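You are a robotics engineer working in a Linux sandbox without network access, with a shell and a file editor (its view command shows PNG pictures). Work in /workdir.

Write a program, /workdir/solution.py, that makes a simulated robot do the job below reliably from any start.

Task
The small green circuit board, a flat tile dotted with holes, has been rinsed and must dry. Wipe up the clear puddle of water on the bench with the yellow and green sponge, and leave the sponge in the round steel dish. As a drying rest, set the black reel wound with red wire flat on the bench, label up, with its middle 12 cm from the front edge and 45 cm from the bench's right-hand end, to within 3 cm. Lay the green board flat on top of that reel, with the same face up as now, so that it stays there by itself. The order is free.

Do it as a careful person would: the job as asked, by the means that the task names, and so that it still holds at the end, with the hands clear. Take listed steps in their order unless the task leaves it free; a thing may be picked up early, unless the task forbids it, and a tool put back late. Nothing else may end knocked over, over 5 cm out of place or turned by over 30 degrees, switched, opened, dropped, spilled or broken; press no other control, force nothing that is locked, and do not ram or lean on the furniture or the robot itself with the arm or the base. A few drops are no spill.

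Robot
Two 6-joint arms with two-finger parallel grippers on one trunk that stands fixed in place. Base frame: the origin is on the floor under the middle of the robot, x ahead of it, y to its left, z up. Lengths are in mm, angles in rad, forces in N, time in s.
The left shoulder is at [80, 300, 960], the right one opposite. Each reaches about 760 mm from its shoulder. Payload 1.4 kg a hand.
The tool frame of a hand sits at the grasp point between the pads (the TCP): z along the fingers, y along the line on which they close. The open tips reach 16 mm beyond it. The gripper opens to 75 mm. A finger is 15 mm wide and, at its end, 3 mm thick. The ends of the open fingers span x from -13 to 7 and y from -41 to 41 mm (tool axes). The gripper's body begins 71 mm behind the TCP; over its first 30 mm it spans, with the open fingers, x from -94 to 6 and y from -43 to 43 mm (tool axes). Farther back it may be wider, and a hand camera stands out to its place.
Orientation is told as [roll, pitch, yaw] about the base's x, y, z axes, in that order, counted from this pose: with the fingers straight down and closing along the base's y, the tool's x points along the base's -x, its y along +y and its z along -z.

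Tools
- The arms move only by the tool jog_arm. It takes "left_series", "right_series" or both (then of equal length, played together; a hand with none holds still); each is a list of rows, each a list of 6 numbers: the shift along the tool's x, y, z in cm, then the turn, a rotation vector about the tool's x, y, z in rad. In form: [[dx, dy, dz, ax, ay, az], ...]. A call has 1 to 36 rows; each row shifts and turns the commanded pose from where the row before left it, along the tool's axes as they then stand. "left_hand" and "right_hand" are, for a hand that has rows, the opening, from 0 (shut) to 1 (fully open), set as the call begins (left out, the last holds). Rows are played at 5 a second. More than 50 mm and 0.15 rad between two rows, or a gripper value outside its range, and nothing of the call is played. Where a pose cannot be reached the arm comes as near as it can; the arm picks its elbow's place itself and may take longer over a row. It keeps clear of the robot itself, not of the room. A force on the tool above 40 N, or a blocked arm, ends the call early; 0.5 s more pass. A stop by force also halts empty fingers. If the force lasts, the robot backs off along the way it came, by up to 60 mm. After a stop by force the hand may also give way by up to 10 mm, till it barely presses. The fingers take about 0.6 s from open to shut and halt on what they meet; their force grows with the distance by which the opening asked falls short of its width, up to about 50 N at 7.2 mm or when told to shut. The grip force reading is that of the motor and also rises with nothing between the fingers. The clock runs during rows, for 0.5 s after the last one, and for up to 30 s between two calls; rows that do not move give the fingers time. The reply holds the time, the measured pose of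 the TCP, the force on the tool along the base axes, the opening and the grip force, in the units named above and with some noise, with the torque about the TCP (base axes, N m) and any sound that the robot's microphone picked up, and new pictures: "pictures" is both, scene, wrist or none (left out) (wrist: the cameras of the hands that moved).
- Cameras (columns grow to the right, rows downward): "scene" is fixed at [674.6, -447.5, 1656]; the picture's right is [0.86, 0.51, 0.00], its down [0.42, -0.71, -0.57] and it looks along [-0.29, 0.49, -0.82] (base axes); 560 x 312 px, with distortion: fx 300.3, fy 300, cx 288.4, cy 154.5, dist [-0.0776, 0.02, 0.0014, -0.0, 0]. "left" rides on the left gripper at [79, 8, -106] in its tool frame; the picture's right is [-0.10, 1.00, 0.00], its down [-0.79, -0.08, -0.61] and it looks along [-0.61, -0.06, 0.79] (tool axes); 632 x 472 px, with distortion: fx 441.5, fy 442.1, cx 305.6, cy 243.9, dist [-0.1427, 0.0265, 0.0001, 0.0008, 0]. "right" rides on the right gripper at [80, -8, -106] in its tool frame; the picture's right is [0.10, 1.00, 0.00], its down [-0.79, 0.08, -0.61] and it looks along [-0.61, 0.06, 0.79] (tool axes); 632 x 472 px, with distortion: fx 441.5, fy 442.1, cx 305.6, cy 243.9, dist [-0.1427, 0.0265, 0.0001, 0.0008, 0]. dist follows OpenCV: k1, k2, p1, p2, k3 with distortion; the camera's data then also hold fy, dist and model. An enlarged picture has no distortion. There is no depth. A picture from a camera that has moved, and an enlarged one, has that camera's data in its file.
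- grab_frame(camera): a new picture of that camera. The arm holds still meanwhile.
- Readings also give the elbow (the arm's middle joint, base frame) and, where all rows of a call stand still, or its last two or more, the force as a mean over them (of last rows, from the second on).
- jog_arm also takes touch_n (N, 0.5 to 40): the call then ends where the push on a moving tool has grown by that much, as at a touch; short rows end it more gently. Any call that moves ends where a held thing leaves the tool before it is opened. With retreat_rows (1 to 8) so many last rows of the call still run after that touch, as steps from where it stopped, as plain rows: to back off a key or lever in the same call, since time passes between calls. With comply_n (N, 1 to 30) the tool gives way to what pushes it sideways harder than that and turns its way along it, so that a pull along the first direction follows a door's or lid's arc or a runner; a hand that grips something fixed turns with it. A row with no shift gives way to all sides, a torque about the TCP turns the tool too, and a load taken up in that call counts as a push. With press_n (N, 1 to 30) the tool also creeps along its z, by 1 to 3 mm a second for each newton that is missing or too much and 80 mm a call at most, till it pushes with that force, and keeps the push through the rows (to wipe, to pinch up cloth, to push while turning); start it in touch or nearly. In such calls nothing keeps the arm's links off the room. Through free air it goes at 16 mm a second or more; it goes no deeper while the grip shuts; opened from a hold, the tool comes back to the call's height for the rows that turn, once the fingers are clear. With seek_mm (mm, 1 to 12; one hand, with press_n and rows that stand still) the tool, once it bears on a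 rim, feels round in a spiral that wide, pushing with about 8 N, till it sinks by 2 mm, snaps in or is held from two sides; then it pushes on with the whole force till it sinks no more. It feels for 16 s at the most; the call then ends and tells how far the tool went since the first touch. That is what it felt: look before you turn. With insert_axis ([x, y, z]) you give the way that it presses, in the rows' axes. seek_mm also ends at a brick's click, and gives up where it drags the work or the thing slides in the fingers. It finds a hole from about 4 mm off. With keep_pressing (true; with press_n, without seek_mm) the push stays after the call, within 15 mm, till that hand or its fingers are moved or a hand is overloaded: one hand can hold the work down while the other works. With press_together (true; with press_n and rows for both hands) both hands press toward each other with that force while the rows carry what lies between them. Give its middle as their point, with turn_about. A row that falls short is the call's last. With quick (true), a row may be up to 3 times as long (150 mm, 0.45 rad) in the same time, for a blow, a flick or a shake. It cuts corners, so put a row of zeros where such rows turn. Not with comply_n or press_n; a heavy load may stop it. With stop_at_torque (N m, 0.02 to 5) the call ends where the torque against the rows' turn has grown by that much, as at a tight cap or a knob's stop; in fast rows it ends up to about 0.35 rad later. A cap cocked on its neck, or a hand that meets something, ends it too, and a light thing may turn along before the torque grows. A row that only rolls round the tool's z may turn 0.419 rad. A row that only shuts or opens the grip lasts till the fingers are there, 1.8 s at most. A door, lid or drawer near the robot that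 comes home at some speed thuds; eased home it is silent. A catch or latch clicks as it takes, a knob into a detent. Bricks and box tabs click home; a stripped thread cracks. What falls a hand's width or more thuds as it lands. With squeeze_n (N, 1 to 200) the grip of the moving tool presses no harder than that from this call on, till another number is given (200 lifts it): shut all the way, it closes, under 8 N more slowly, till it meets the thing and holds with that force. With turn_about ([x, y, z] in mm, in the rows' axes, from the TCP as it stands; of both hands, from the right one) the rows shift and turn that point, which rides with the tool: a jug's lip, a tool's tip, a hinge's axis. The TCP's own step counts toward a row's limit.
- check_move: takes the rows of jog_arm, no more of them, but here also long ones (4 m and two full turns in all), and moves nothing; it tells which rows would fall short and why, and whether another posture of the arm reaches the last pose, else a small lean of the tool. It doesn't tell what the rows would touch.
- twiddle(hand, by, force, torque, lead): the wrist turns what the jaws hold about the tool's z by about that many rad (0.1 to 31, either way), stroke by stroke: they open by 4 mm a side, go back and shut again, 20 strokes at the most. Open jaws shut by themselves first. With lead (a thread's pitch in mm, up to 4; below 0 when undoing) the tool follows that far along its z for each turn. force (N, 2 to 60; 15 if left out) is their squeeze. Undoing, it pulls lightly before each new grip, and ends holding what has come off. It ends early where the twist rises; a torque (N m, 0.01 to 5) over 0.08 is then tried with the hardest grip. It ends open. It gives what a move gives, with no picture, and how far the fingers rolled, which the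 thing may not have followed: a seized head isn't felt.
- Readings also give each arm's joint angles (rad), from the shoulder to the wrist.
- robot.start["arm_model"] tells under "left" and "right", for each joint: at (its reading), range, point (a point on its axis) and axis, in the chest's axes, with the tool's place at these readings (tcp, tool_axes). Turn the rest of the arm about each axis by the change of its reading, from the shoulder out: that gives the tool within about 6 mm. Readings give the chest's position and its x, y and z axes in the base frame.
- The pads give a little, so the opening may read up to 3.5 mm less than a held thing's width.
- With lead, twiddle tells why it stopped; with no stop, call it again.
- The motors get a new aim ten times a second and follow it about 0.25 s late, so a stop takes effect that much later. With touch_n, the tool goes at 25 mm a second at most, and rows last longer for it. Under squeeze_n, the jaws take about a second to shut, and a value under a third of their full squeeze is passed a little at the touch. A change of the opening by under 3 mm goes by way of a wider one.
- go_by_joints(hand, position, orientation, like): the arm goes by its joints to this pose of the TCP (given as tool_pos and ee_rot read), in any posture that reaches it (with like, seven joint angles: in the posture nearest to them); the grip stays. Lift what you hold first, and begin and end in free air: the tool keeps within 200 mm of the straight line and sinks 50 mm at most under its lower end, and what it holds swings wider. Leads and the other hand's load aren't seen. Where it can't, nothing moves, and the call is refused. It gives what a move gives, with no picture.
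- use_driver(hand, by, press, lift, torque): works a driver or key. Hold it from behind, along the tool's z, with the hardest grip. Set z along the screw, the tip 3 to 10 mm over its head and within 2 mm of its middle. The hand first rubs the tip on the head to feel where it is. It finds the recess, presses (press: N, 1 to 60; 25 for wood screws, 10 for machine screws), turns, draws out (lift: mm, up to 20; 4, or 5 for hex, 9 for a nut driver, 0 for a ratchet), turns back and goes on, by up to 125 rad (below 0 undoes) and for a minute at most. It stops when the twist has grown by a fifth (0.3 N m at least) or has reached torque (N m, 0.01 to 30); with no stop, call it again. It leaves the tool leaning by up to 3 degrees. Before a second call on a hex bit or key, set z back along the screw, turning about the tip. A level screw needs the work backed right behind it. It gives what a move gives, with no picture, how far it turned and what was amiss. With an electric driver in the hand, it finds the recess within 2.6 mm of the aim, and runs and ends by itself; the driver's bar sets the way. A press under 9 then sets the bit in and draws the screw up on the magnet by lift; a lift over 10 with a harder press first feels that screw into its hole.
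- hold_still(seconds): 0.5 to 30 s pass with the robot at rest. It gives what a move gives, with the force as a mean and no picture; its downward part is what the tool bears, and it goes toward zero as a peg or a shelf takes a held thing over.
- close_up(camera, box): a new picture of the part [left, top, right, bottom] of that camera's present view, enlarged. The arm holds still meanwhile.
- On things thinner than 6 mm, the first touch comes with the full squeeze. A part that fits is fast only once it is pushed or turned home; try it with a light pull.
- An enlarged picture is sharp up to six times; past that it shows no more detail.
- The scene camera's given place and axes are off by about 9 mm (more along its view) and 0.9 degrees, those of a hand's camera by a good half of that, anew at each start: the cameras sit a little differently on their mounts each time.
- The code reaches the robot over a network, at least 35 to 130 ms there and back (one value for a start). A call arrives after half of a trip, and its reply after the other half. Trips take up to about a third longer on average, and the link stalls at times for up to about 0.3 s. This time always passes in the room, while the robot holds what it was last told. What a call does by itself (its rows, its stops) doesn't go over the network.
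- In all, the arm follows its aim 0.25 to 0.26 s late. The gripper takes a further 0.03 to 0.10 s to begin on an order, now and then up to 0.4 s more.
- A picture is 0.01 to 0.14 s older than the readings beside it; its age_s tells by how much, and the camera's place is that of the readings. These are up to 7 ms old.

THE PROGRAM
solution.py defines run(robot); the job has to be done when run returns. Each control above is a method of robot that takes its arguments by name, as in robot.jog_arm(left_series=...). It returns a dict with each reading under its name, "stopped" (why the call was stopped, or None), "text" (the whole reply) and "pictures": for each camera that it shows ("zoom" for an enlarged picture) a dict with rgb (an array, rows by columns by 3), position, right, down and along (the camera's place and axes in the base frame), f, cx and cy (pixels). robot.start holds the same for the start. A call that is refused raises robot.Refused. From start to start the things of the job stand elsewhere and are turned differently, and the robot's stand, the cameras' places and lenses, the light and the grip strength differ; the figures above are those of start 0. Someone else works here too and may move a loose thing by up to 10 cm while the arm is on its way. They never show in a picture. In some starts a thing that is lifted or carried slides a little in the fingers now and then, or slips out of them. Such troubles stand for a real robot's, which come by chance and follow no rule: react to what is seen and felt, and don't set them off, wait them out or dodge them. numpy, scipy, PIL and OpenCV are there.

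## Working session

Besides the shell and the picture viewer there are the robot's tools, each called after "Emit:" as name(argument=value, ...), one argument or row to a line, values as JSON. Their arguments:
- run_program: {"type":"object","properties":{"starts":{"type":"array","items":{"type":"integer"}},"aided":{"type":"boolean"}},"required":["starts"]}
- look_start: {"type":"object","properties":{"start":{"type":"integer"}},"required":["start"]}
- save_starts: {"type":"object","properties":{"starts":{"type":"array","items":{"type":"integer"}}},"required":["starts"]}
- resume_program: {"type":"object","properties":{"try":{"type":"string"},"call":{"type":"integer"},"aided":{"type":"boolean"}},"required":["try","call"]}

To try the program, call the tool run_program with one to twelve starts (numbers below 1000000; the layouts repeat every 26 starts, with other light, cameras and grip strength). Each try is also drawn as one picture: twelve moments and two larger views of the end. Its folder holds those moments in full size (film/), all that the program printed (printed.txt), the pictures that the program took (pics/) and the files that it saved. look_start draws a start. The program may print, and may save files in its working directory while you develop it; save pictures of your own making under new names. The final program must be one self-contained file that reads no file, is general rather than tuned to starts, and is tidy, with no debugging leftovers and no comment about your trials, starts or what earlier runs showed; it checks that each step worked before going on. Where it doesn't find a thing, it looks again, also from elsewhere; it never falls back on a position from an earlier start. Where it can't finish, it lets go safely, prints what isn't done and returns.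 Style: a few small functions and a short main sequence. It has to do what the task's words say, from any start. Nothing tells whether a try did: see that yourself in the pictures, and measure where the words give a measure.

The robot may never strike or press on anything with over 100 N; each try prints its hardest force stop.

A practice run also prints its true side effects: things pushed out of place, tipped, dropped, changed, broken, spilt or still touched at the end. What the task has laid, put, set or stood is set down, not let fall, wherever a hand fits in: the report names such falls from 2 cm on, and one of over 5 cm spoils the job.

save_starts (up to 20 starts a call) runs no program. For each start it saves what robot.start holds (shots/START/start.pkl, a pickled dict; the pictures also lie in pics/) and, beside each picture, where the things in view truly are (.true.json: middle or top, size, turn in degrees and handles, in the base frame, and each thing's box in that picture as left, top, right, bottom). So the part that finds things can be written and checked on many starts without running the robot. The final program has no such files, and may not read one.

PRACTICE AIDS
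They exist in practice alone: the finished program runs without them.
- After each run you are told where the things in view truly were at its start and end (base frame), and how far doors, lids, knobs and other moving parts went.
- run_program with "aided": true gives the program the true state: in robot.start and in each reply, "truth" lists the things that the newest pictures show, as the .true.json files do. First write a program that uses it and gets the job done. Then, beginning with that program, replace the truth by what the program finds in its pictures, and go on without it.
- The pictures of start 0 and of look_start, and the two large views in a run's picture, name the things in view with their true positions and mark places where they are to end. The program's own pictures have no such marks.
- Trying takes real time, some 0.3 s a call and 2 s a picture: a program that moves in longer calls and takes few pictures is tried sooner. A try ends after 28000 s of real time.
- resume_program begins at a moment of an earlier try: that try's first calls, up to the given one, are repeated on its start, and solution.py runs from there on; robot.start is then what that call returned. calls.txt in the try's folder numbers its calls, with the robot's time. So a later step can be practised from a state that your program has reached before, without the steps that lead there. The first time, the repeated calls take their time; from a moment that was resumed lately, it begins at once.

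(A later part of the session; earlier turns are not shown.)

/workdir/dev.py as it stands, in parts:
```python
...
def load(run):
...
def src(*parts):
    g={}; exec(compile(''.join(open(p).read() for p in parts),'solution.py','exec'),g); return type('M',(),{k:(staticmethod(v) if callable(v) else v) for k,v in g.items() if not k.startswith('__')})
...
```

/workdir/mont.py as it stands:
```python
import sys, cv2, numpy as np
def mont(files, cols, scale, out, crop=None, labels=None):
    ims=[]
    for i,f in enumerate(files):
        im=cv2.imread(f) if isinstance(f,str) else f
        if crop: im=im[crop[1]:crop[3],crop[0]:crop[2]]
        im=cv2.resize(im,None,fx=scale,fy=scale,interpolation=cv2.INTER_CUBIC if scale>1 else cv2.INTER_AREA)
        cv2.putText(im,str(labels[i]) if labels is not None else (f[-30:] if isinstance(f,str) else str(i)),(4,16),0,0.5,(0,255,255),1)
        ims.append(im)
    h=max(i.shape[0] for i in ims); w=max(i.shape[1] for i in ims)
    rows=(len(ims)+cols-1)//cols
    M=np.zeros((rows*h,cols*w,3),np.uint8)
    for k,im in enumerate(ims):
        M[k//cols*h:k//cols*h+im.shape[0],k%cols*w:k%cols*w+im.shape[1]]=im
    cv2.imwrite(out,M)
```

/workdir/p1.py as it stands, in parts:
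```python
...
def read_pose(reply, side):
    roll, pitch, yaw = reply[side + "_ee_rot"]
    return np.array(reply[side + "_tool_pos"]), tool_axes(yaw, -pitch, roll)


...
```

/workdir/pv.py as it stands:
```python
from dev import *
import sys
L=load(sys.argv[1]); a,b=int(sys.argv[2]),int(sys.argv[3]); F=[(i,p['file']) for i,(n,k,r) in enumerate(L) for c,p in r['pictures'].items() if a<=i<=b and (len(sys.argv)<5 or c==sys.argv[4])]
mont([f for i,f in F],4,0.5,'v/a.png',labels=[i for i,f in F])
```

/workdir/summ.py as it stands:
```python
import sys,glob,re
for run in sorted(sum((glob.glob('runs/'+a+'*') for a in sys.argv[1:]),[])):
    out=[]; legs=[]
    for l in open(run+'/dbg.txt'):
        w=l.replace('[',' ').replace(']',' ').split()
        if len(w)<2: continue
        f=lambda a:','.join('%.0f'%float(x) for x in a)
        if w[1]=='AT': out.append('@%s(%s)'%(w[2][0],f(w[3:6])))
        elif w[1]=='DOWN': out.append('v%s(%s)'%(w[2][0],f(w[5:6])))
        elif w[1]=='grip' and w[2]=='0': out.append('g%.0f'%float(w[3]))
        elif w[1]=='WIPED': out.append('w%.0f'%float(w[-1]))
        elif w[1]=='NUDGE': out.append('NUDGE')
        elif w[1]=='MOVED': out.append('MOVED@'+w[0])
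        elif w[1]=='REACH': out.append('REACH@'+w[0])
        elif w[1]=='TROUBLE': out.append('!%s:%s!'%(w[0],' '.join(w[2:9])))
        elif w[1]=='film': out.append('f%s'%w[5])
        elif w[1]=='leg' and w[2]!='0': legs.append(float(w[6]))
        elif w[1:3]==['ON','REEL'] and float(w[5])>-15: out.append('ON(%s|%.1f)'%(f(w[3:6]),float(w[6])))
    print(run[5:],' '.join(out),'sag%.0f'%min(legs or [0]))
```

Emit:
run_program(
  starts=[131,141,147,132,159,168],
)

```text
start 131: the program ran to its end; ended at 307 s after 203 calls; force stops 0; side effects: none; picture: runs/017_start131/film.png
truly, at the start (base frame, mm): sponge middle [495.0, -25.0, 876.0]; steel parts dish middle [581.0, -211.0, 881.0], turned -88.0 degrees; red wire reel middle [530.0, 210.0, 875.0], turned -90.0 degrees; lab bench top top [500.0, 350.0, 860.0], turned -90.0 degrees; green practice board middle [570.0, 90.0, 864.0], turned -90.0 degrees; rechargeable aa cell middle [650.0, 200.0, 867.0], turned 8.0 degrees; rechargeable aa cell middle [665.0, 235.0, 867.0], turned -18.0 degrees; rechargeable aa cell middle [645.0, 145.0, 867.0], turned 40.0 degrees; rechargeable aa cell middle [700.0, 160.0, 867.0], turned -65.0 degrees; cross screwdriver middle [650.0, 0.0, 875.0], turned -85.0 degrees; scale power button middle [777.0, 170.0, 888.0], slid to -0.0 (shut 0.0, open 2.0); scale tare button middle [777.0, 110.0, 888.0], slid to -0.0 (shut 0.0, open 2.0); marker pen middle [715.0, 0.0, 869.0], turned -76.0 degrees; safety goggles middle [830.0, -100.0, 897.0], turned -90.0 degrees
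truly, at the end (base frame, mm): sponge middle [584.0, -209.0, 890.0]; steel parts dish middle [581.0, -211.0, 881.0], turned -88.0 degrees; red wire reel middle [475.0, 26.0, 875.0], turned -108.0 degrees; green practice board middle [475.0, 25.0, 887.0], turned -123.0 degrees; rechargeable aa cell middle [650.0, 200.0, 867.0], turned 8.0 degrees; rechargeable aa cell middle [665.0, 235.0, 867.0], turned -18.0 degrees; rechargeable aa cell middle [645.0, 145.0, 867.0], turned 40.0 degrees
truly, parts that move: scale power button slides from 0 (shut) to 2 (open) mm: -0 at the start, -0 to -0 on the way, -0 at the end; scale tare button slides from 0 (shut) to 2 (open) mm: -0 at the start, -0 to -0 on the way, -0 at the end; cell test button slides from 0 (shut) to 2 (open) mm: -0 at the start, -0 to -0 on the way, -0 at the end; tester spring contact slides from 0 (shut) to 5 (open) mm: -0 at the start, -0 to -0 on the way, -0 at the end; charger spring contact slides from 0 (shut) to 5 (open) mm: -0 at the start, -0 to -0 on the way, -0 at the end
Trouble: dropped on purpose

start 141: the program ran to its end; ended at 281 s after 184 calls; force stops 0; side effects: none; picture: runs/017_start141/film.png
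truly, at the start (base frame, mm): sponge middle [478.0, -78.0, 876.0]; steel parts dish middle [486.0, -291.0, 881.0], turned -138.0 degrees; red wire reel middle [530.0, 160.0, 875.0], turned -90.0 degrees; lab bench top top [500.0, 300.0, 860.0], turned -90.0 degrees; green practice board middle [570.0, 40.0, 864.0], turned -90.0 degrees; 680 ohm resistor strip middle [650.0, 380.0, 861.0], turned -73.0 degrees; cell tester middle [680.0, 280.0, 880.0], turned -90.0 degrees; cell test button middle [680.0, 258.0, 891.0], slid to -0.0 (shut 0.0, open 2.0); rechargeable aa cell middle [665.0, 185.0, 867.0], turned -18.0 degrees; rechargeable aa cell middle [650.0, 150.0, 867.0], turned 8.0 degrees; rechargeable aa cell middle [645.0, 95.0, 867.0], turned 40.0 degrees; rechargeable aa cell middle [700.0, 110.0, 867.0], turned -65.0 degrees; cross screwdriver middle [650.0, -50.0, 875.0], turned -85.0 degrees
truly, at the end (base frame, mm): sponge middle [488.0, -290.0, 890.0]; steel parts dish middle [486.0, -291.0, 881.0], turned -138.0 degrees; red wire reel middle [473.0, -21.0, 875.0], turned -113.0 degrees; lab bench top top [500.0, 300.0, 860.0], turned -90.0 degrees; green practice board middle [473.0, -21.0, 887.0], turned -127.0 degrees; 680 ohm resistor strip middle [650.0, 380.0, 861.0], turned -73.0 degrees; cell test button middle [680.0, 258.0, 891.0], slid to -0.0 (shut 0.0, open 2.0); cell tester middle [680.0, 280.0, 880.0], turned -90.0 degrees; rechargeable aa cell middle [650.0, 150.0, 867.0], turned 8.0 degrees; rechargeable aa cell middle [665.0, 185.0, 867.0], turned -18.0 degrees
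truly, parts that move: cell test button slides from 0 (shut) to 2 (open) mm: -0 at the start, -0 to -0 on the way, -0 at the end; tester spring contact slides from 0 (shut) to 5 (open) mm: -0 at the start, -0 to -0 on the way, -0 at the end; scale power button slides from 0 (shut) to 2 (open) mm: -0 at the start, -0 to -0 on the way, -0 at the end; scale tare button slides from 0 (shut) to 2 (open) mm: -0 at the start, -0 to -0 on the way, -0 at the end
Trouble: dropped on purpose

start 147: the program ran to its end; ended at 435 s after 296 calls; force stops 0; side effects: none; picture: runs/017_start147/film.png
truly, at the start (base frame, mm): sponge middle [489.0, -23.0, 876.0]; steel parts dish middle [390.0, -176.0, 881.0], turned 70.0 degrees; red wire reel middle [480.0, 210.0, 875.0], turned -90.0 degrees; lab bench top top [450.0, 350.0, 860.0], turned -90.0 degrees; green practice board middle [520.0, 90.0, 864.0], turned -90.0 degrees; rechargeable aa cell middle [600.0, 200.0, 867.0], turned 8.0 degrees; rechargeable aa cell middle [615.0, 235.0, 867.0], turned -18.0 degrees; cell tester middle [630.0, 330.0, 880.0], turned -90.0 degrees; 680 ohm resistor strip middle [600.0, 430.0, 861.0], turned -73.0 degrees; rechargeable aa cell middle [595.0, 145.0, 867.0], turned 40.0 degrees; rechargeable aa cell middle [650.0, 160.0, 867.0], turned -65.0 degrees; insulating tape middle [680.0, 440.0, 869.0], turned -90.0 degrees; pliers middle [613.0, 578.0, 868.0], turned -80.0 degrees; cross screwdriver middle [600.0, 0.0, 875.0], turned -85.0 degrees; scale power button middle [727.0, 170.0, 888.0], slid to -0.0 (shut 0.0, open 2.0); scale tare button middle [727.0, 110.0, 888.0], slid to -0.0 (shut 0.0, open 2.0)
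truly, at the end (base frame, mm): sponge middle [394.0, -173.0, 890.0]; steel parts dish middle [390.0, -176.0, 881.0], turned 70.0 degrees; red wire reel middle [420.0, 26.0, 875.0], turned -111.0 degrees; lab bench top top [450.0, 350.0, 860.0], turned -90.0 degrees; green practice board middle [422.0, 26.0, 887.0], turned -127.0 degrees; 680 ohm resistor strip middle [600.0, 430.0, 861.0], turned -73.0 degrees; rechargeable aa cell middle [600.0, 200.0, 867.0], turned 8.0 degrees; rechargeable aa cell middle [615.0, 235.0, 867.0], turned -18.0 degrees; cell tester middle [630.0, 330.0, 880.0], turned -90.0 degrees; rechargeable aa cell middle [595.0, 145.0, 867.0], turned 40.0 degrees; rechargeable aa cell middle [650.0, 160.0, 867.0], turned -65.0 degrees; insulating tape middle [680.0, 440.0, 869.0], turned -90.0 degrees; pliers middle [613.0, 578.0, 868.0], turned -80.0 degrees
truly, parts that move: scale power button slides from 0 (shut) to 2 (open) mm: -0 at the start, -0 to -0 on the way, -0 at the end; scale tare button slides from 0 (shut) to 2 (open) mm: -0 at the start, -0 to -0 on the way, -0 at the end; tester spring contact slides from 0 (shut) to 5 (open) mm: -0 at the start, -0 to -0 on the way, -0 at the end; cell test button slides from 0 (shut) to 2 (open) mm: -0 at the start, -0 to -0 on the way, -0 at the end
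Trouble: dropped on purpose

start 132: the program ran to its end; ended at 347 s after 199 calls; force stops 0; side effects: none; picture: runs/017_start132/film.png
truly, at the start (base frame, mm): sponge middle [609.0, -47.0, 876.0]; steel parts dish middle [460.0, -112.0, 881.0], turned -5.0 degrees; red wire reel middle [580.0, 260.0, 875.0], turned -90.0 degrees; green practice board middle [620.0, 140.0, 864.0], turned -90.0 degrees; rechargeable aa cell middle [700.0, 250.0, 867.0], turned 8.0 degrees; rechargeable aa cell middle [695.0, 195.0, 867.0], turned 40.0 degrees; rechargeable aa cell middle [715.0, 285.0, 867.0], turned -18.0 degrees; 680 ohm resistor strip middle [700.0, 480.0, 861.0], turned -73.0 degrees; rechargeable aa cell middle [750.0, 210.0, 867.0], turned -65.0 degrees; cross screwdriver middle [700.0, 50.0, 875.0], turned -85.0 degrees; insulating tape middle [780.0, 490.0, 869.0], turned -90.0 degrees; scale power button middle [827.0, 220.0, 888.0], slid to -0.0 (shut 0.0, open 2.0); marker pen middle [765.0, 50.0, 869.0], turned -76.0 degrees
truly, at the end (base frame, mm): sponge middle [461.0, -116.0, 890.0]; steel parts dish middle [460.0, -112.0, 881.0], turned -5.0 degrees; red wire reel middle [520.0, 73.0, 875.0], turned -112.0 degrees; green practice board middle [629.0, 58.0, 864.0], turned -88.0 degrees
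truly, parts that move: scale power button slides from 0 (shut) to 2 (open) mm: -0 at the start, -0 to -0 on the way, -0 at the end; tester spring contact slides from 0 (shut) to 5 (open) mm: -0 at the start, -0 to -0 on the way, -0 at the end; scale tare button slides from 0 (shut) to 2 (open) mm: -0 at the start, -0 to -0 on the way, -0 at the end; cell test button slides from 0 (shut) to 2 (open) mm: -0 at the start, -0 to -0 on the way, -0 at the end; top pedestal drawer slides from 0 (shut) to 455 (open) mm: 0 at the start, 0 to 0 on the way, 0 at the end; flux remover bottle trigger turns from 0 (shut) to 20 (open) degrees: -0 at the start, -0 to -0 on the way, -0 at the end
Trouble: the board lies where no hand can take it
Trouble: the board lies where no hand can take it
Trouble: the board lies where no hand can take it
Trouble: the board lies where no hand can take it
Trouble: the board lies where no hand can take it
Trouble: the board lies where no hand can take it
Trouble: the board lies where no hand can take it
Not done: laying the board on the reel

start 159: the program ran to its end; ended at 258 s after 167 calls; force stops 53, the hardest at 40 N; side effects: none; picture: runs/017_start159/film.png
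truly, at the start (base frame, mm): sponge middle [476.0, 1.0, 876.0]; steel parts dish middle [480.0, -194.0, 881.0], turned -140.0 degrees; red wire reel middle [530.0, 260.0, 875.0], turned -90.0 degrees; lab bench top top [500.0, 400.0, 860.0], turned -90.0 degrees; green practice board middle [570.0, 140.0, 864.0], turned -90.0 degrees; rechargeable aa cell middle [650.0, 250.0, 867.0], turned 8.0 degrees; rechargeable aa cell middle [665.0, 285.0, 867.0], turned -18.0 degrees; rechargeable aa cell middle [645.0, 195.0, 867.0], turned 40.0 degrees; rechargeable aa cell middle [700.0, 210.0, 867.0], turned -65.0 degrees; cross screwdriver middle [650.0, 50.0, 875.0], turned -85.0 degrees; marker pen middle [715.0, 50.0, 869.0], turned -76.0 degrees
truly, at the end (base frame, mm): sponge middle [482.0, -193.0, 890.0]; steel parts dish middle [480.0, -194.0, 881.0], turned -140.0 degrees; red wire reel middle [593.0, 328.0, 875.0], turned -90.0 degrees; lab bench top top [500.0, 400.0, 860.0], turned -90.0 degrees; green practice board middle [570.0, 140.0, 864.0], turned -90.0 degrees; rechargeable aa cell middle [650.0, 250.0, 867.0], turned 8.0 degrees; rechargeable aa cell middle [645.0, 195.0, 867.0], turned 40.0 degrees; rechargeable aa cell middle [665.0, 285.0, 867.0], turned -18.0 degrees; cell tester middle [680.0, 380.0, 880.0], turned -90.0 degrees
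truly, parts that move: scale tare button slides from 0 (shut) to 2 (open) mm: -0 at the start, -0 to -0 on the way, -0 at the end; scale power button slides from 0 (shut) to 2 (open) mm: -0 at the start, -0 to -0 on the way, -0 at the end; tester spring contact slides from 0 (shut) to 5 (open) mm: -0 at the start, -0 to -0 on the way, -0 at the end; cell test button slides from 0 (shut) to 2 (open) mm: -0 at the start, -0 to -0 on the way, -0 at the end; charger spring contact slides from 0 (shut) to 5 (open) mm: -0 at the start, -0 to -0 on the way, -0 at the end
 the stop); the commanded pose is now the measured one
Trouble: stopped in row 3 (left hand): the force on the tool passed its limit at 40 N (the readings are from after the stop); the commanded pose is now the measured one
Trouble: stopped in row 3 (left hand): the force on the tool passed its limit at 40 N (the readings are from after the stop); the commanded pose is now the measured one
Trouble: stopped in row 3 (left hand): the force on the tool passed its limit at 40 N (the readings are from after the stop); the commanded pose is now the measured one
Trouble: stopped in row 3 (left hand): the force on the tool passed its limit at 40 N (the readings are from after the stop); the commanded pose is now the measured one
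Trouble: stopped in row 3 (left hand): the force on the tool passed its limit at 40 N (the readings are from after the stop); the commanded pose is now the measured one
Trouble: stopped in row 4 (left hand): the force on the tool passed its limit at 40 N (the readings are from after the stop); the commanded pose is now the measured one
Trouble: stopped in row 3 (left hand): the force on the tool passed its limit at 40 N (the readings are from after the stop); the commanded pose is now the measured one
Trouble: stopped in row 3 (left hand): the force on the tool passed its limit at 40 N (the readings are from after the stop); the commanded pose is now the measured one
Trouble: stopped in row 3 (left hand): the force on the tool passed its limit at 40 N (the readings are from after the stop); the commanded pose is now the measured one
Trouble: stopped in row 3 (left hand): the force on the tool passed its limit at 40 N (the readings are from after the stop); the commanded pose is now the measured one
Trouble: stopped in row 2 (left hand): the force on the tool passed its limit at 40 N (the readings are from after the stop); the commanded pose is now the measured one
Trouble: stopped in row 3 (left hand): the force on the tool passed its limit at 40 N (the readings are from after the stop); the commanded pose is now the measured one
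Trouble: stopped in row 4 (left hand): the force on the tool passed its limit at 40 N (the readings are from after the stop); the commanded pose is now the measured one
Trouble: stopped in row 3 (left hand): the force on the tool passed its limit at 40 N (the readings are from after the stop); the commanded pose is now the measured one
Not done: setting the reel in its place
Not done: laying the board on the reel

start 168: the program ran to its end; ended at 434 s after 293 calls; force stops 0; side effects: none; picture: runs/017_start168/film.png
truly, at the start (base frame, mm): sponge middle [518.0, -84.0, 876.0]; steel parts dish middle [406.0, -290.0, 881.0], turned -84.0 degrees; red wire reel middle [530.0, 160.0, 875.0], turned -90.0 degrees; lab bench top top [500.0, 300.0, 860.0], turned -90.0 degrees; green practice board middle [570.0, 40.0, 864.0], turned -90.0 degrees; cell tester middle [680.0, 280.0, 880.0], turned -90.0 degrees; rechargeable aa cell middle [665.0, 185.0, 867.0], turned -18.0 degrees; rechargeable aa cell middle [650.0, 150.0, 867.0], turned 8.0 degrees; cross screwdriver middle [650.0, -50.0, 875.0], turned -85.0 degrees; rechargeable aa cell middle [645.0, 95.0, 867.0], turned 40.0 degrees; marker pen middle [715.0, -50.0, 869.0], turned -76.0 degrees; safety goggles middle [830.0, -150.0, 897.0], turned -90.0 degrees; rechargeable aa cell middle [700.0, 110.0, 867.0], turned -65.0 degrees; scale power button middle [777.0, 120.0, 888.0], slid to -0.0 (shut 0.0, open 2.0)
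truly, at the end (base frame, mm): sponge middle [407.0, -292.0, 890.0]; steel parts dish middle [406.0, -290.0, 881.0], turned -84.0 degrees; red wire reel middle [476.0, -23.0, 875.0], turned -105.0 degrees; green practice board middle [478.0, -26.0, 887.0], turned -127.0 degrees; rechargeable aa cell middle [650.0, 150.0, 867.0], turned 8.0 degrees; rechargeable aa cell middle [665.0, 185.0, 867.0], turned -18.0 degrees
truly, parts that move: scale power button slides from 0 (shut) to 2 (open) mm: -0 at the start, -0 to -0 on the way, -0 at the end; tester spring contact slides from 0 (shut) to 5 (open) mm: -0 at the start, -0 to -0 on the way, -0 at the end; cell test button slides from 0 (shut) to 2 (open) mm: -0 at the start, -0 to -0 on the way, -0 at the end; scale tare button slides from 0 (shut) to 2 (open) mm: -0 at the start, -0 to -0 on the way, -0 at the end; charger spring contact slides from 0 (shut) to 5 (open) mm: -0 at the start, -0 to -0 on the way, -0 at the end
Trouble: dropped on purpose
```

```bash
cd /workdir; python summ.py 017 | cut -c1-330; grep -v "share 0\.[0-7]" runs/017_start159/dbg.txt | awk '/PLAN reel/{f=1} f' | head -24 | cut -c1-140; python - <<'E'
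from dev import *
L=load('017_start159')
first=[i for i,(n,k,r) in enumerate(L) if r.get('stopped')][0]
for i in list(range(first-5,first+7))+[len(L)-1]:
    n,k,r=L[i]
    if n=='jog_arm': print(i,len(k.get('left_series',[])),r['left_tool_pos'],r['left_ee_rot'],r['left_force'],r['left_joint angles'],(r['stopped'] or '')[:17], 'REACH' if 'out of reach' in r['text'] else '')
E
python pv.py 017_start159 80 110 left
```

```text
017_start131 @s(1,1,-1) g54 w42 w42 f-0.001 vs(3) REACH@81 @r(-0,0,1) g54 vr(2) @b(1,-1,3) g69 !142:dropped on purpose! @b(2,-1,4) @b(1,-0,2) g69 vb(-0) ON(-1,-1,-1|6.0) sag-10
017_start132 NUDGE @s(0,0,1) g52 w48 w48 f-0.001 vs(2) @r(-1,0,4) g54 vr(3) NUDGE !141:the board lies where no hand can! !150:the board lies where no hand can! !158:the board lies where no hand can! !166:the board lies where no hand can! !174:the board lies where no hand can! !182:the board lies where no hand can! !190:the board
017_start141 @s(-1,-0,-3) g54 w42 w39 f0.002 vs(-0) @r(-0,-0,2) g54 vr(3) @b(-0,0,2) g69 !140:dropped on purpose! @b(1,-0,2) g69 vb(-0) ON(-0,-1,-2|5.7) sag-11
017_start147 @s(1,0,-1) g51 w44 w43 f0. vs(0) @r(-2,0,1) g52 vr(3) @b(-0,-0,1) g69 !147:dropped on purpose! ON(42,22,-9|19.4) @r(4,-1,11) @r(1,-0,1) g54 vr(0) @b(-1,-0,1) g69 vb(0) @r(1,0,1) g54 vr(0) @b(-1,0,1) g69 vb(2) ON(-0,-0,-0|6.1) sag-6
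017_start159 @s(0,1,0) g49 w46 w42 f0. vs(-0) !105:stopped in row 1 (left hand): the! !106:stopped in row 2 (left hand): the! !106:the sponge lies where no hand can! !107:stopped in row 4 (left hand): the! !107:the sponge lies where no hand can! !108:stopped in row 3 (left hand): the! !108:the sponge lies where no hand can! !109
017_start168 @s(0,1,4) g47 w48 w48 f0.003 vs(2) @r(-0,-0,1) g54 vr(3) @b(0,0,-0) g69 !147:dropped on purpose! ON(43,32,-9|18.6) @r(1,-2,0) g54 vr(-0) @b(0,-0,3) g69 vb(0) @r(0,0,1) g54 vr(2) @b(0,-1,1) g69 vb(1) ON(1,-2,-1|5.9) sag-15
91 PLAN reel left -5 20
93 reel left share 0.99 strain 2.8 vis 69 rms 0.14 [583.345 310.499 860.126  -0.     -0.001   0.002   0.007]
93 spot reel [583.35 310.5  860.13  -0.    -0.     0.     0.01]
93 PLAN reel left 1 20
95 reel left share 0.93 strain 1.1 vis 90 rms 0.08 [602.242 335.481 860.055   0.     -0.001   0.001   0.003]
95 spot reel [602.24 335.48 860.05   0.    -0.     0.     0.  ]
95 PLAN reel left 4 20
97 reel left share 0.93 strain 100.2 vis 90 rms 0.09 [623.561 335.934 861.214  -0.      0.     -0.003   0.067]
97 spot reel None
99 reel left share 0.99 strain 44.7 vis 90 rms 0.16 [583.877 334.611 859.418   0.     -0.      0.003  -0.049]
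99 spot reel None
101 reel left share 1.00 strain 0.4 vis 90 rms 0.12 [608.511 331.711 860.043   0.      0.      0.001   0.005]
101 spot reel [603.22 334.25 860.12   0.     0.     0.    -0.  ]
101 PLAN reel left 4 20
103 reel left share 0.96 strain 1.3 vis 90 rms 0.08 [603.29  335.723 860.107   0.      0.      0.001   0.006]
103 spot reel [603.27 335.43 860.11   0.     0.     0.     0.01]
104    settle [ 2.1 -0.5  2.7] [-0.1 -0.8  0.3] [-24.   -1.8  -6.4]
105 TROUBLE stopped in row 1 (left hand): the force on the tool passed its limit at 40 N (the readings are from after the stop); the command
106 TROUBLE stopped in row 2 (left hand): the force on the tool passed its limit at 40 N (the readings are from after the stop); the command
106 TROUBLE the sponge lies where no hand can take it
107 TROUBLE stopped in row 4 (left hand): the force on the tool passed its limit at 40 N (the readings are from after the stop); the command
107 TROUBLE the sponge lies where no hand can take it
108 TROUBLE stopped in row 3 (left hand): the force on the tool passed its limit at 40 N (the readings are from after the stop); the command
108 TROUBLE the sponge lies where no hand can take it
100 5 [458.5, 321.3, 1068.4] [-0.028, -0.4, 0.097] [3.4, -0.1, 2.2] [-0.063, 0.367, 0.0, 1.035, 1.339, 1.557, 0.031]  
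102 7 [579.9, 329.4, 953.5] [-0.033, -0.404, 0.096] [-10.6, -1.5, -4.0] [-0.066, 0.873, 0.0, 0.691, 1.175, 1.55, 0.028]  
104 6 [608.1, 330.6, 925.9] [-0.035, -0.414, 0.089] [-24.0, -1.8, -6.4] [-0.065, 1.08, 0.0, 0.41, 1.236, 1.546, 0.021]  
105 2 [599.9, 329.6, 910.8] [-0.033, -0.367, 0.088] [-16.6, -0.9, -6.7] [-0.065, 1.072, 0.0, 0.482, 1.222, 1.546, 0.023] stopped in row 1  
106 6 [586.0, 328.7, 887.7] [-0.03, -0.283, 0.087] [8.6, 0.8, 1.5] [-0.065, 1.094, 0.0, 0.52, 1.244, 1.546, 0.023] stopped in row 2  
107 7 [591.0, 328.6, 891.7] [-0.029, -0.303, 0.085] [9.4, -0.6, -0.2] [-0.063, 1.103, 0.0, 0.487, 1.246, 1.546, 0.023] stopped in row 4  
108 7 [587.4, 330.2, 887.2] [-0.03, -0.284, 0.089] [-12.7, -2.1, -4.7] [-0.066, 1.107, 0.0, 0.497, 1.251, 1.546, 0.021] stopped in row 3  
109 7 [595.8, 329.8, 898.6] [-0.032, -0.333, 0.087] [11.6, 0.5, 2.5] [-0.065, 1.087, 0.0, 0.494, 1.227, 1.546, 0.021] stopped in row 4  
110 7 [584.1, 327.6, 886.4] [-0.028, -0.276, 0.084] [5.4, 0.4, -0.4] [-0.061, 1.087, 0.0, 0.536, 1.243, 1.548, 0.023] stopped in row 2  
111 8 [591.2, 329.3, 892.1] [-0.031, -0.304, 0.088] [4.9, 0.2, -0.3] [-0.065, 1.107, 0.0, 0.478, 1.253, 1.546, 0.021] stopped in row 4  
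167 12 [272.9, 323.7, 1001.5] [-0.005, -0.058, 0.019] [4.4, -0.7, 3.1] [-0.103, -0.103, 0.0, 1.829, 1.358, 1.56, -0.084]  
```

View /workdir/runs/017_start159/film.png

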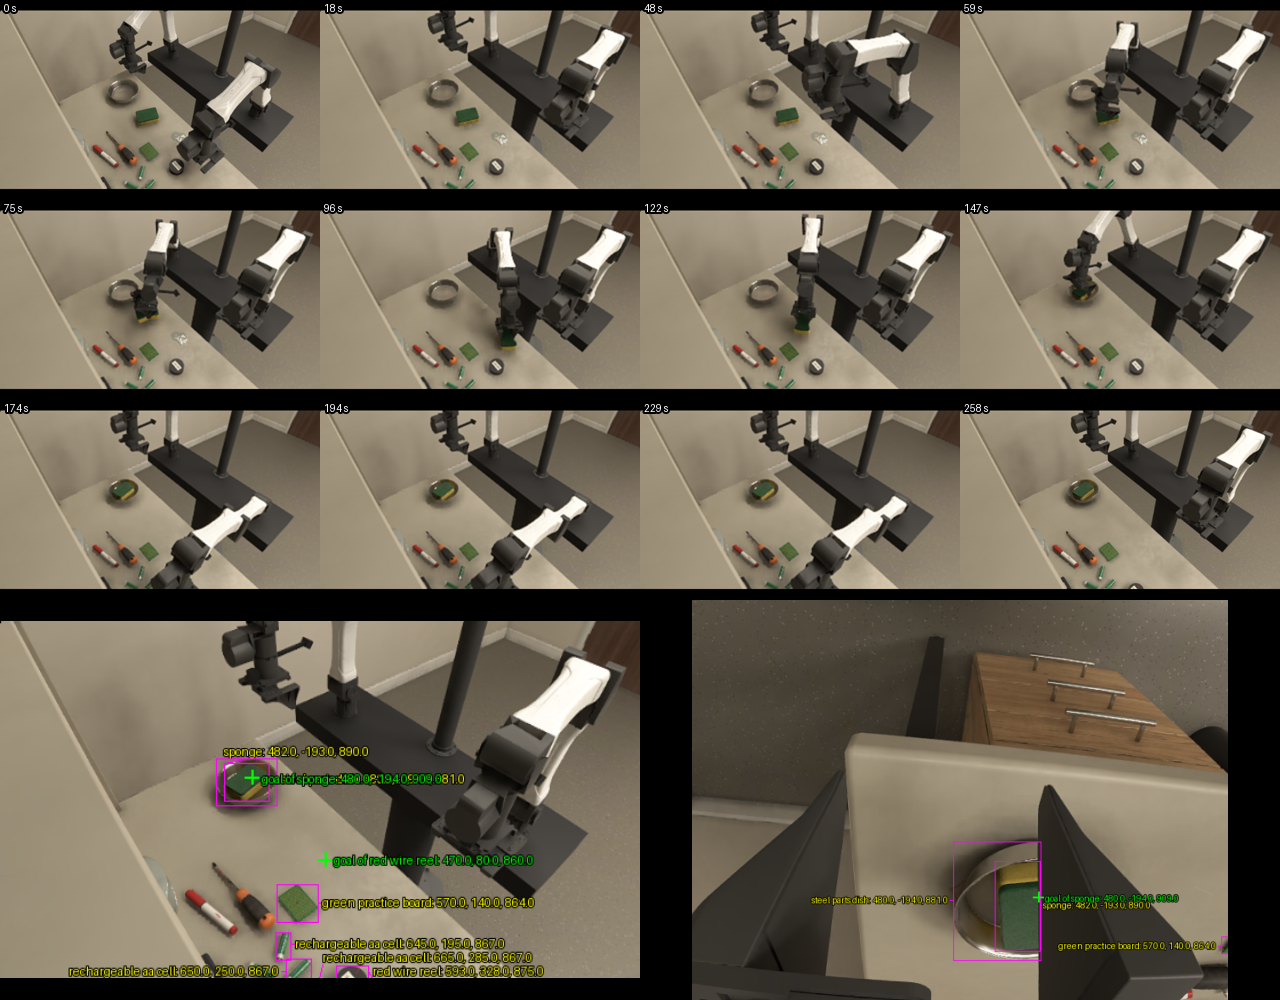

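```bash
cd /workdir && cat > t15.py <<'E'
from dev import *
R=[]
for run in sorted(glob.glob('runs/01*')):
    L=pickle.load(open(run+'/log.pkl','rb'))
    prev=None
    for i,(n,k,r) in enumerate(L):
        if n=='jog_arm':
            side='left' if 'left_series' in k else 'right'
            if 'press_n' not in k and prev is not None:
                e=r[side+'_joint angles'][3]; e0=prev[side+'_joint angles'][3]
                R.append((min(e,e0),e,np.linalg.norm(r[side+'_force'][:2]),bool(r['stopped'] and 'force' in r['stopped']),int(run.split('start')[1])))
        if 'left_tool_pos' in r: prev=r
R=np.array(R,float)
for a in np.arange(0.25,1.3,0.07):
    m=(R[:,0]>=a)&(R[:,0]<a+0.07); m2=(R[:,1]>=a)&(R[:,1]<a+0.07)
    if m.any(): print('%.2f'%a,m.sum(),'starts',len(set(R[m,4])),'stops',int(R[m,3].sum()),sorted(set(R[m&(R[:,3]>0),4].astype(int).tolist())),'F',np.percentile(R[m2,2],[50,90,100]).round() if m2.any() else '')
E
python t15.py; cat top.py | head -20; python pv.py 017_start159 88 104 left
```

```text
0.25 13 starts 4 stops 0 [] F [1. 2. 3.]
0.32 26 starts 7 stops 0 [] F [5. 7. 8.]
0.39 47 starts 11 stops 2 [60, 159] F [ 6. 11. 24.]
0.46 113 starts 19 stops 54 [60, 159] F [ 6. 11. 17.]
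0.53 195 starts 28 stops 0 [] F [ 7. 11. 15.]
0.60 312 starts 43 stops 0 [] F [ 6. 10. 16.]
0.67 584 starts 56 stops 0 [] F [ 6. 11. 15.]
0.74 894 starts 54 stops 0 [] F [ 5.  9. 15.]
0.81 1078 starts 56 stops 0 [] F [ 5.  9. 15.]
0.88 959 starts 56 stops 0 [] F [ 5.  9. 16.]
0.95 907 starts 55 stops 0 [] F [ 5.  8. 14.]
1.02 681 starts 54 stops 0 [] F [ 5.  7. 14.]
1.09 754 starts 56 stops 0 [] F [ 4.  7. 14.]
1.16 607 starts 53 stops 0 [] F [ 4.  6. 11.]
1.23 714 starts 55 stops 0 [] F [ 4.  6. 11.]
from base import *
import json
from mont import mont
def truth(s):
    return {t['name']:t for t in json.load(open(f'shots/{s}/pics/000_scene.true.json'))['things']}
def topview(c,x0,x1,y0,y1,z=860,res=2):
    xs=np.arange(x1,x0,-res); ys=np.arange(y1,y0,-res)
    X,Y=np.meshgrid(xs,ys,indexing='ij')
    uv=c.proj(np.c_[X.ravel(),Y.ravel(),np.full(X.size,z)]).reshape(*X.shape,2).astype(np.float32)
    return cv2.remap(c.rgb,uv[...,0],uv[...,1],cv2.INTER_CUBIC)
if __name__=='__main__':
    ims=[]
    for s in range(26):
        d=pickle.load(open(f'shots/{s}/start.pkl','rb')); T=truth(s)
        b=T['green practice board']['centre']; fx,ry=b[0]-220,b[1]-510
        im=topview(Cam(d['pictures']['scene']),fx-40,fx+400,ry-40,ry+720,res=2)[...,::-1].copy()
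        cv2.circle(im,((720-450)//2,(400-120)//2),15,(0,0,255),1)
        cv2.line(im,(0,200),(360,200),(255,0,0),1);cv2.line(im,(360,0),(360,200),(255,0,0),1)
        ims.append(im)
        c=np.array(T['sponge']['corners'])[:,:2]; e=[c[1]-c[0],c[2]-c[1]]; e.sort(key=lambda v:-np.linalg.norm(v))
```

View /workdir/v/a.png

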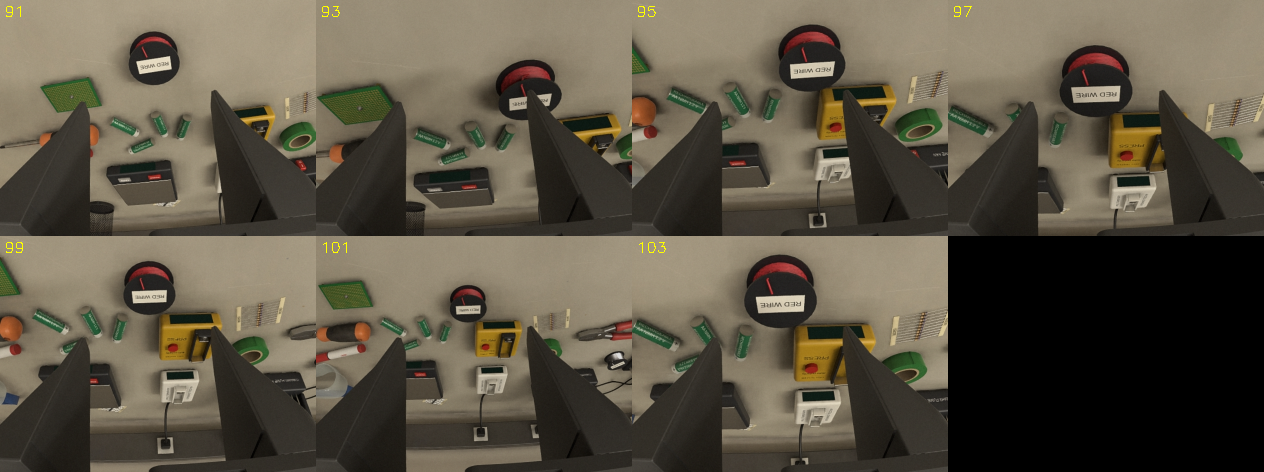

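```bash
cd /workdir && python - <<'E'
from dev import *
M=src('p1.py','p2.py','p3.py','p4.py')
L=pickle.load(open('runs/017_start159/log.pkl','rb'))
print([k for k in L[97][2]])
for i in range(90,106):
    n,k,r=L[i]
    if n=='jog_arm': last=r; print(i,len(k.get('left_series',[])),r['clock'],r['left_tool_pos'],r['left_ee_rot'],r['left_force'],r['left_joint angles'][1::1][:4])
    else:
        p=r['pictures']['left']; pos,ax=M.read_pose(last,'left'); print('   pic',i,(ax.T@(np.array(p['position'])-pos)).round(1),p.get('age_s'))
print(L[105][2]['text'][:900])
for i in (104,105,106): print(np.round(L[i][1]['left_series'],3).tolist())
E
```

```text
['stopped', 'text', 'taken', 'pictures']
90 9 157.1 [482.3, 257.9, 1012.7] [-0.023, -0.265, -0.057] [-7.9, 1.1, -3.5] [0.571, 0.0, 0.944, 1.363]
   pic 91 [  78.9    8.2 -107. ] 0.019
92 4 158.8 [515.9, 253.9, 944.1] [-0.023, -0.388, -0.054] [6.1, -0.1, 1.3] [0.539, 0.0, 1.285, 0.929]
   pic 93 [  78.6    8.1 -106.7] 0.044
94 4 160.6 [563.0, 302.6, 960.4] [-0.023, -0.429, 0.048] [-10.3, -0.4, -2.9] [0.717, 0.0, 0.941, 1.054]
   pic 95 [  78.5    8.  -106.8] 0.018
96 3 162.2 [583.8, 329.9, 956.5] [-0.024, -0.407, 0.105] [-9.7, 0.4, -3.7] [0.906, 0.0, 0.618, 1.211]
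   pic 97 [  80.4    8.7 -106.6] 0.029
98 4 164.2 [527.6, 327.3, 994.8] [-0.026, -0.368, 0.101] [8.2, 0.4, 3.5] [0.642, 0.0, 0.916, 1.213]
   pic 99 [  79.4    8.3 -105.6] 0.044
100 5 166.4 [458.5, 321.3, 1068.4] [-0.028, -0.4, 0.097] [3.4, -0.1, 2.2] [0.367, 0.0, 1.035, 1.339]
   pic 101 [  78.5    8.5 -106.6] 0.042
102 7 168.7 [579.9, 329.4, 953.5] [-0.033, -0.404, 0.096] [-10.6, -1.5, -4.0] [0.873, 0.0, 0.691, 1.175]
   pic 103 [  77.7    7.9 -107.3] 0.033
104 6 170.8 [608.1, 330.6, 925.9] [-0.035, -0.414, 0.089] [-24.0, -1.8, -6.4] [1.08, 0.0, 0.41, 1.236]
105 2 171.5 [599.9, 329.6, 910.8] [-0.033, -0.367, 0.088] [-16.6, -0.9, -6.7] [1.072, 0.0, 0.482, 1.222]
clock: 171.5
left_tool_pos: [599.9, 329.6, 910.8]
left_ee_rot: [-0.033, -0.367, 0.088]
left_force: [-16.6, -0.9, -6.7]
left_torque: [-0.04, -0.14, -0.03]
left_gripper_width: 74.9
left_grip_force: 0.1
left_joint angles: [-0.065, 1.072, 0.0, 0.482, 1.222, 1.546, 0.023]
left_elbow: [311.1, 316.0, 1086.1]
right_tool_pos: [292.6, -294.1, 1007.8]
right_ee_rot: [-0.011, -0.065, 0.003]
right_force: [-0.2, 0.2, 0.1]
right_torque: [-0.01, 0.0, -0.01]
right_gripper_width: 74.9
right_grip_force: 0.1
right_joint angles: [0.03, -0.038, 0.0, 1.742, 1.372, 1.583, 0.026]
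right_elbow: [70.0, -300.0, 1224.0]
left joints allow a turn about the tool's z of: [2.094, -2.094]
chest position: [-0.1, 0.1, 960.0]
chest axes: [[1.0, 0.0, 0.0001], [0.0, 1.0, 0.0], [-0.0001, 0.0, 1.0]]
stops so far: 1, the hardest at 40 N
stopped in row 1 (left hand): the force on the tool passed its limit at 40 N (the readings are f
[[-0.237, 0.01, 0.767, 0.001, 0.0, 0.002], [-0.239, 0.011, 0.767, 0.001, 0.001, 0.002], [-0.243, 0.012, 0.768, 0.001, 0.001, 0.002], [-0.242, 0.013, 0.767, 0.001, 0.0, 0.002], [-0.247, 0.014, 0.767, 0.001, 0.001, 0.002], [0.0, 0.0, 0.0, 0.0, 0.0, 0.0]]
[[0.303, 0.077, 0.182, -0.001, 0.013, 0.005], [0.0, 0.0, 0.0, 0.0, 0.0, 0.0]]
[[-0.19, -0.029, -1.038, 0.0, -0.001, 0.0], [-0.191, -0.029, -1.041, 0.0, -0.002, 0.0], [-0.15, -0.029, -1.047, 0.0, -0.009, 0.0], [-0.274, -0.026, -0.829, 0.0, -0.014, 0.0], [-0.283, -0.027, -0.823, 0.0, -0.015, 0.0], [0.0, 0.0, 0.0, 0.0, 0.0, 0.0]]
```

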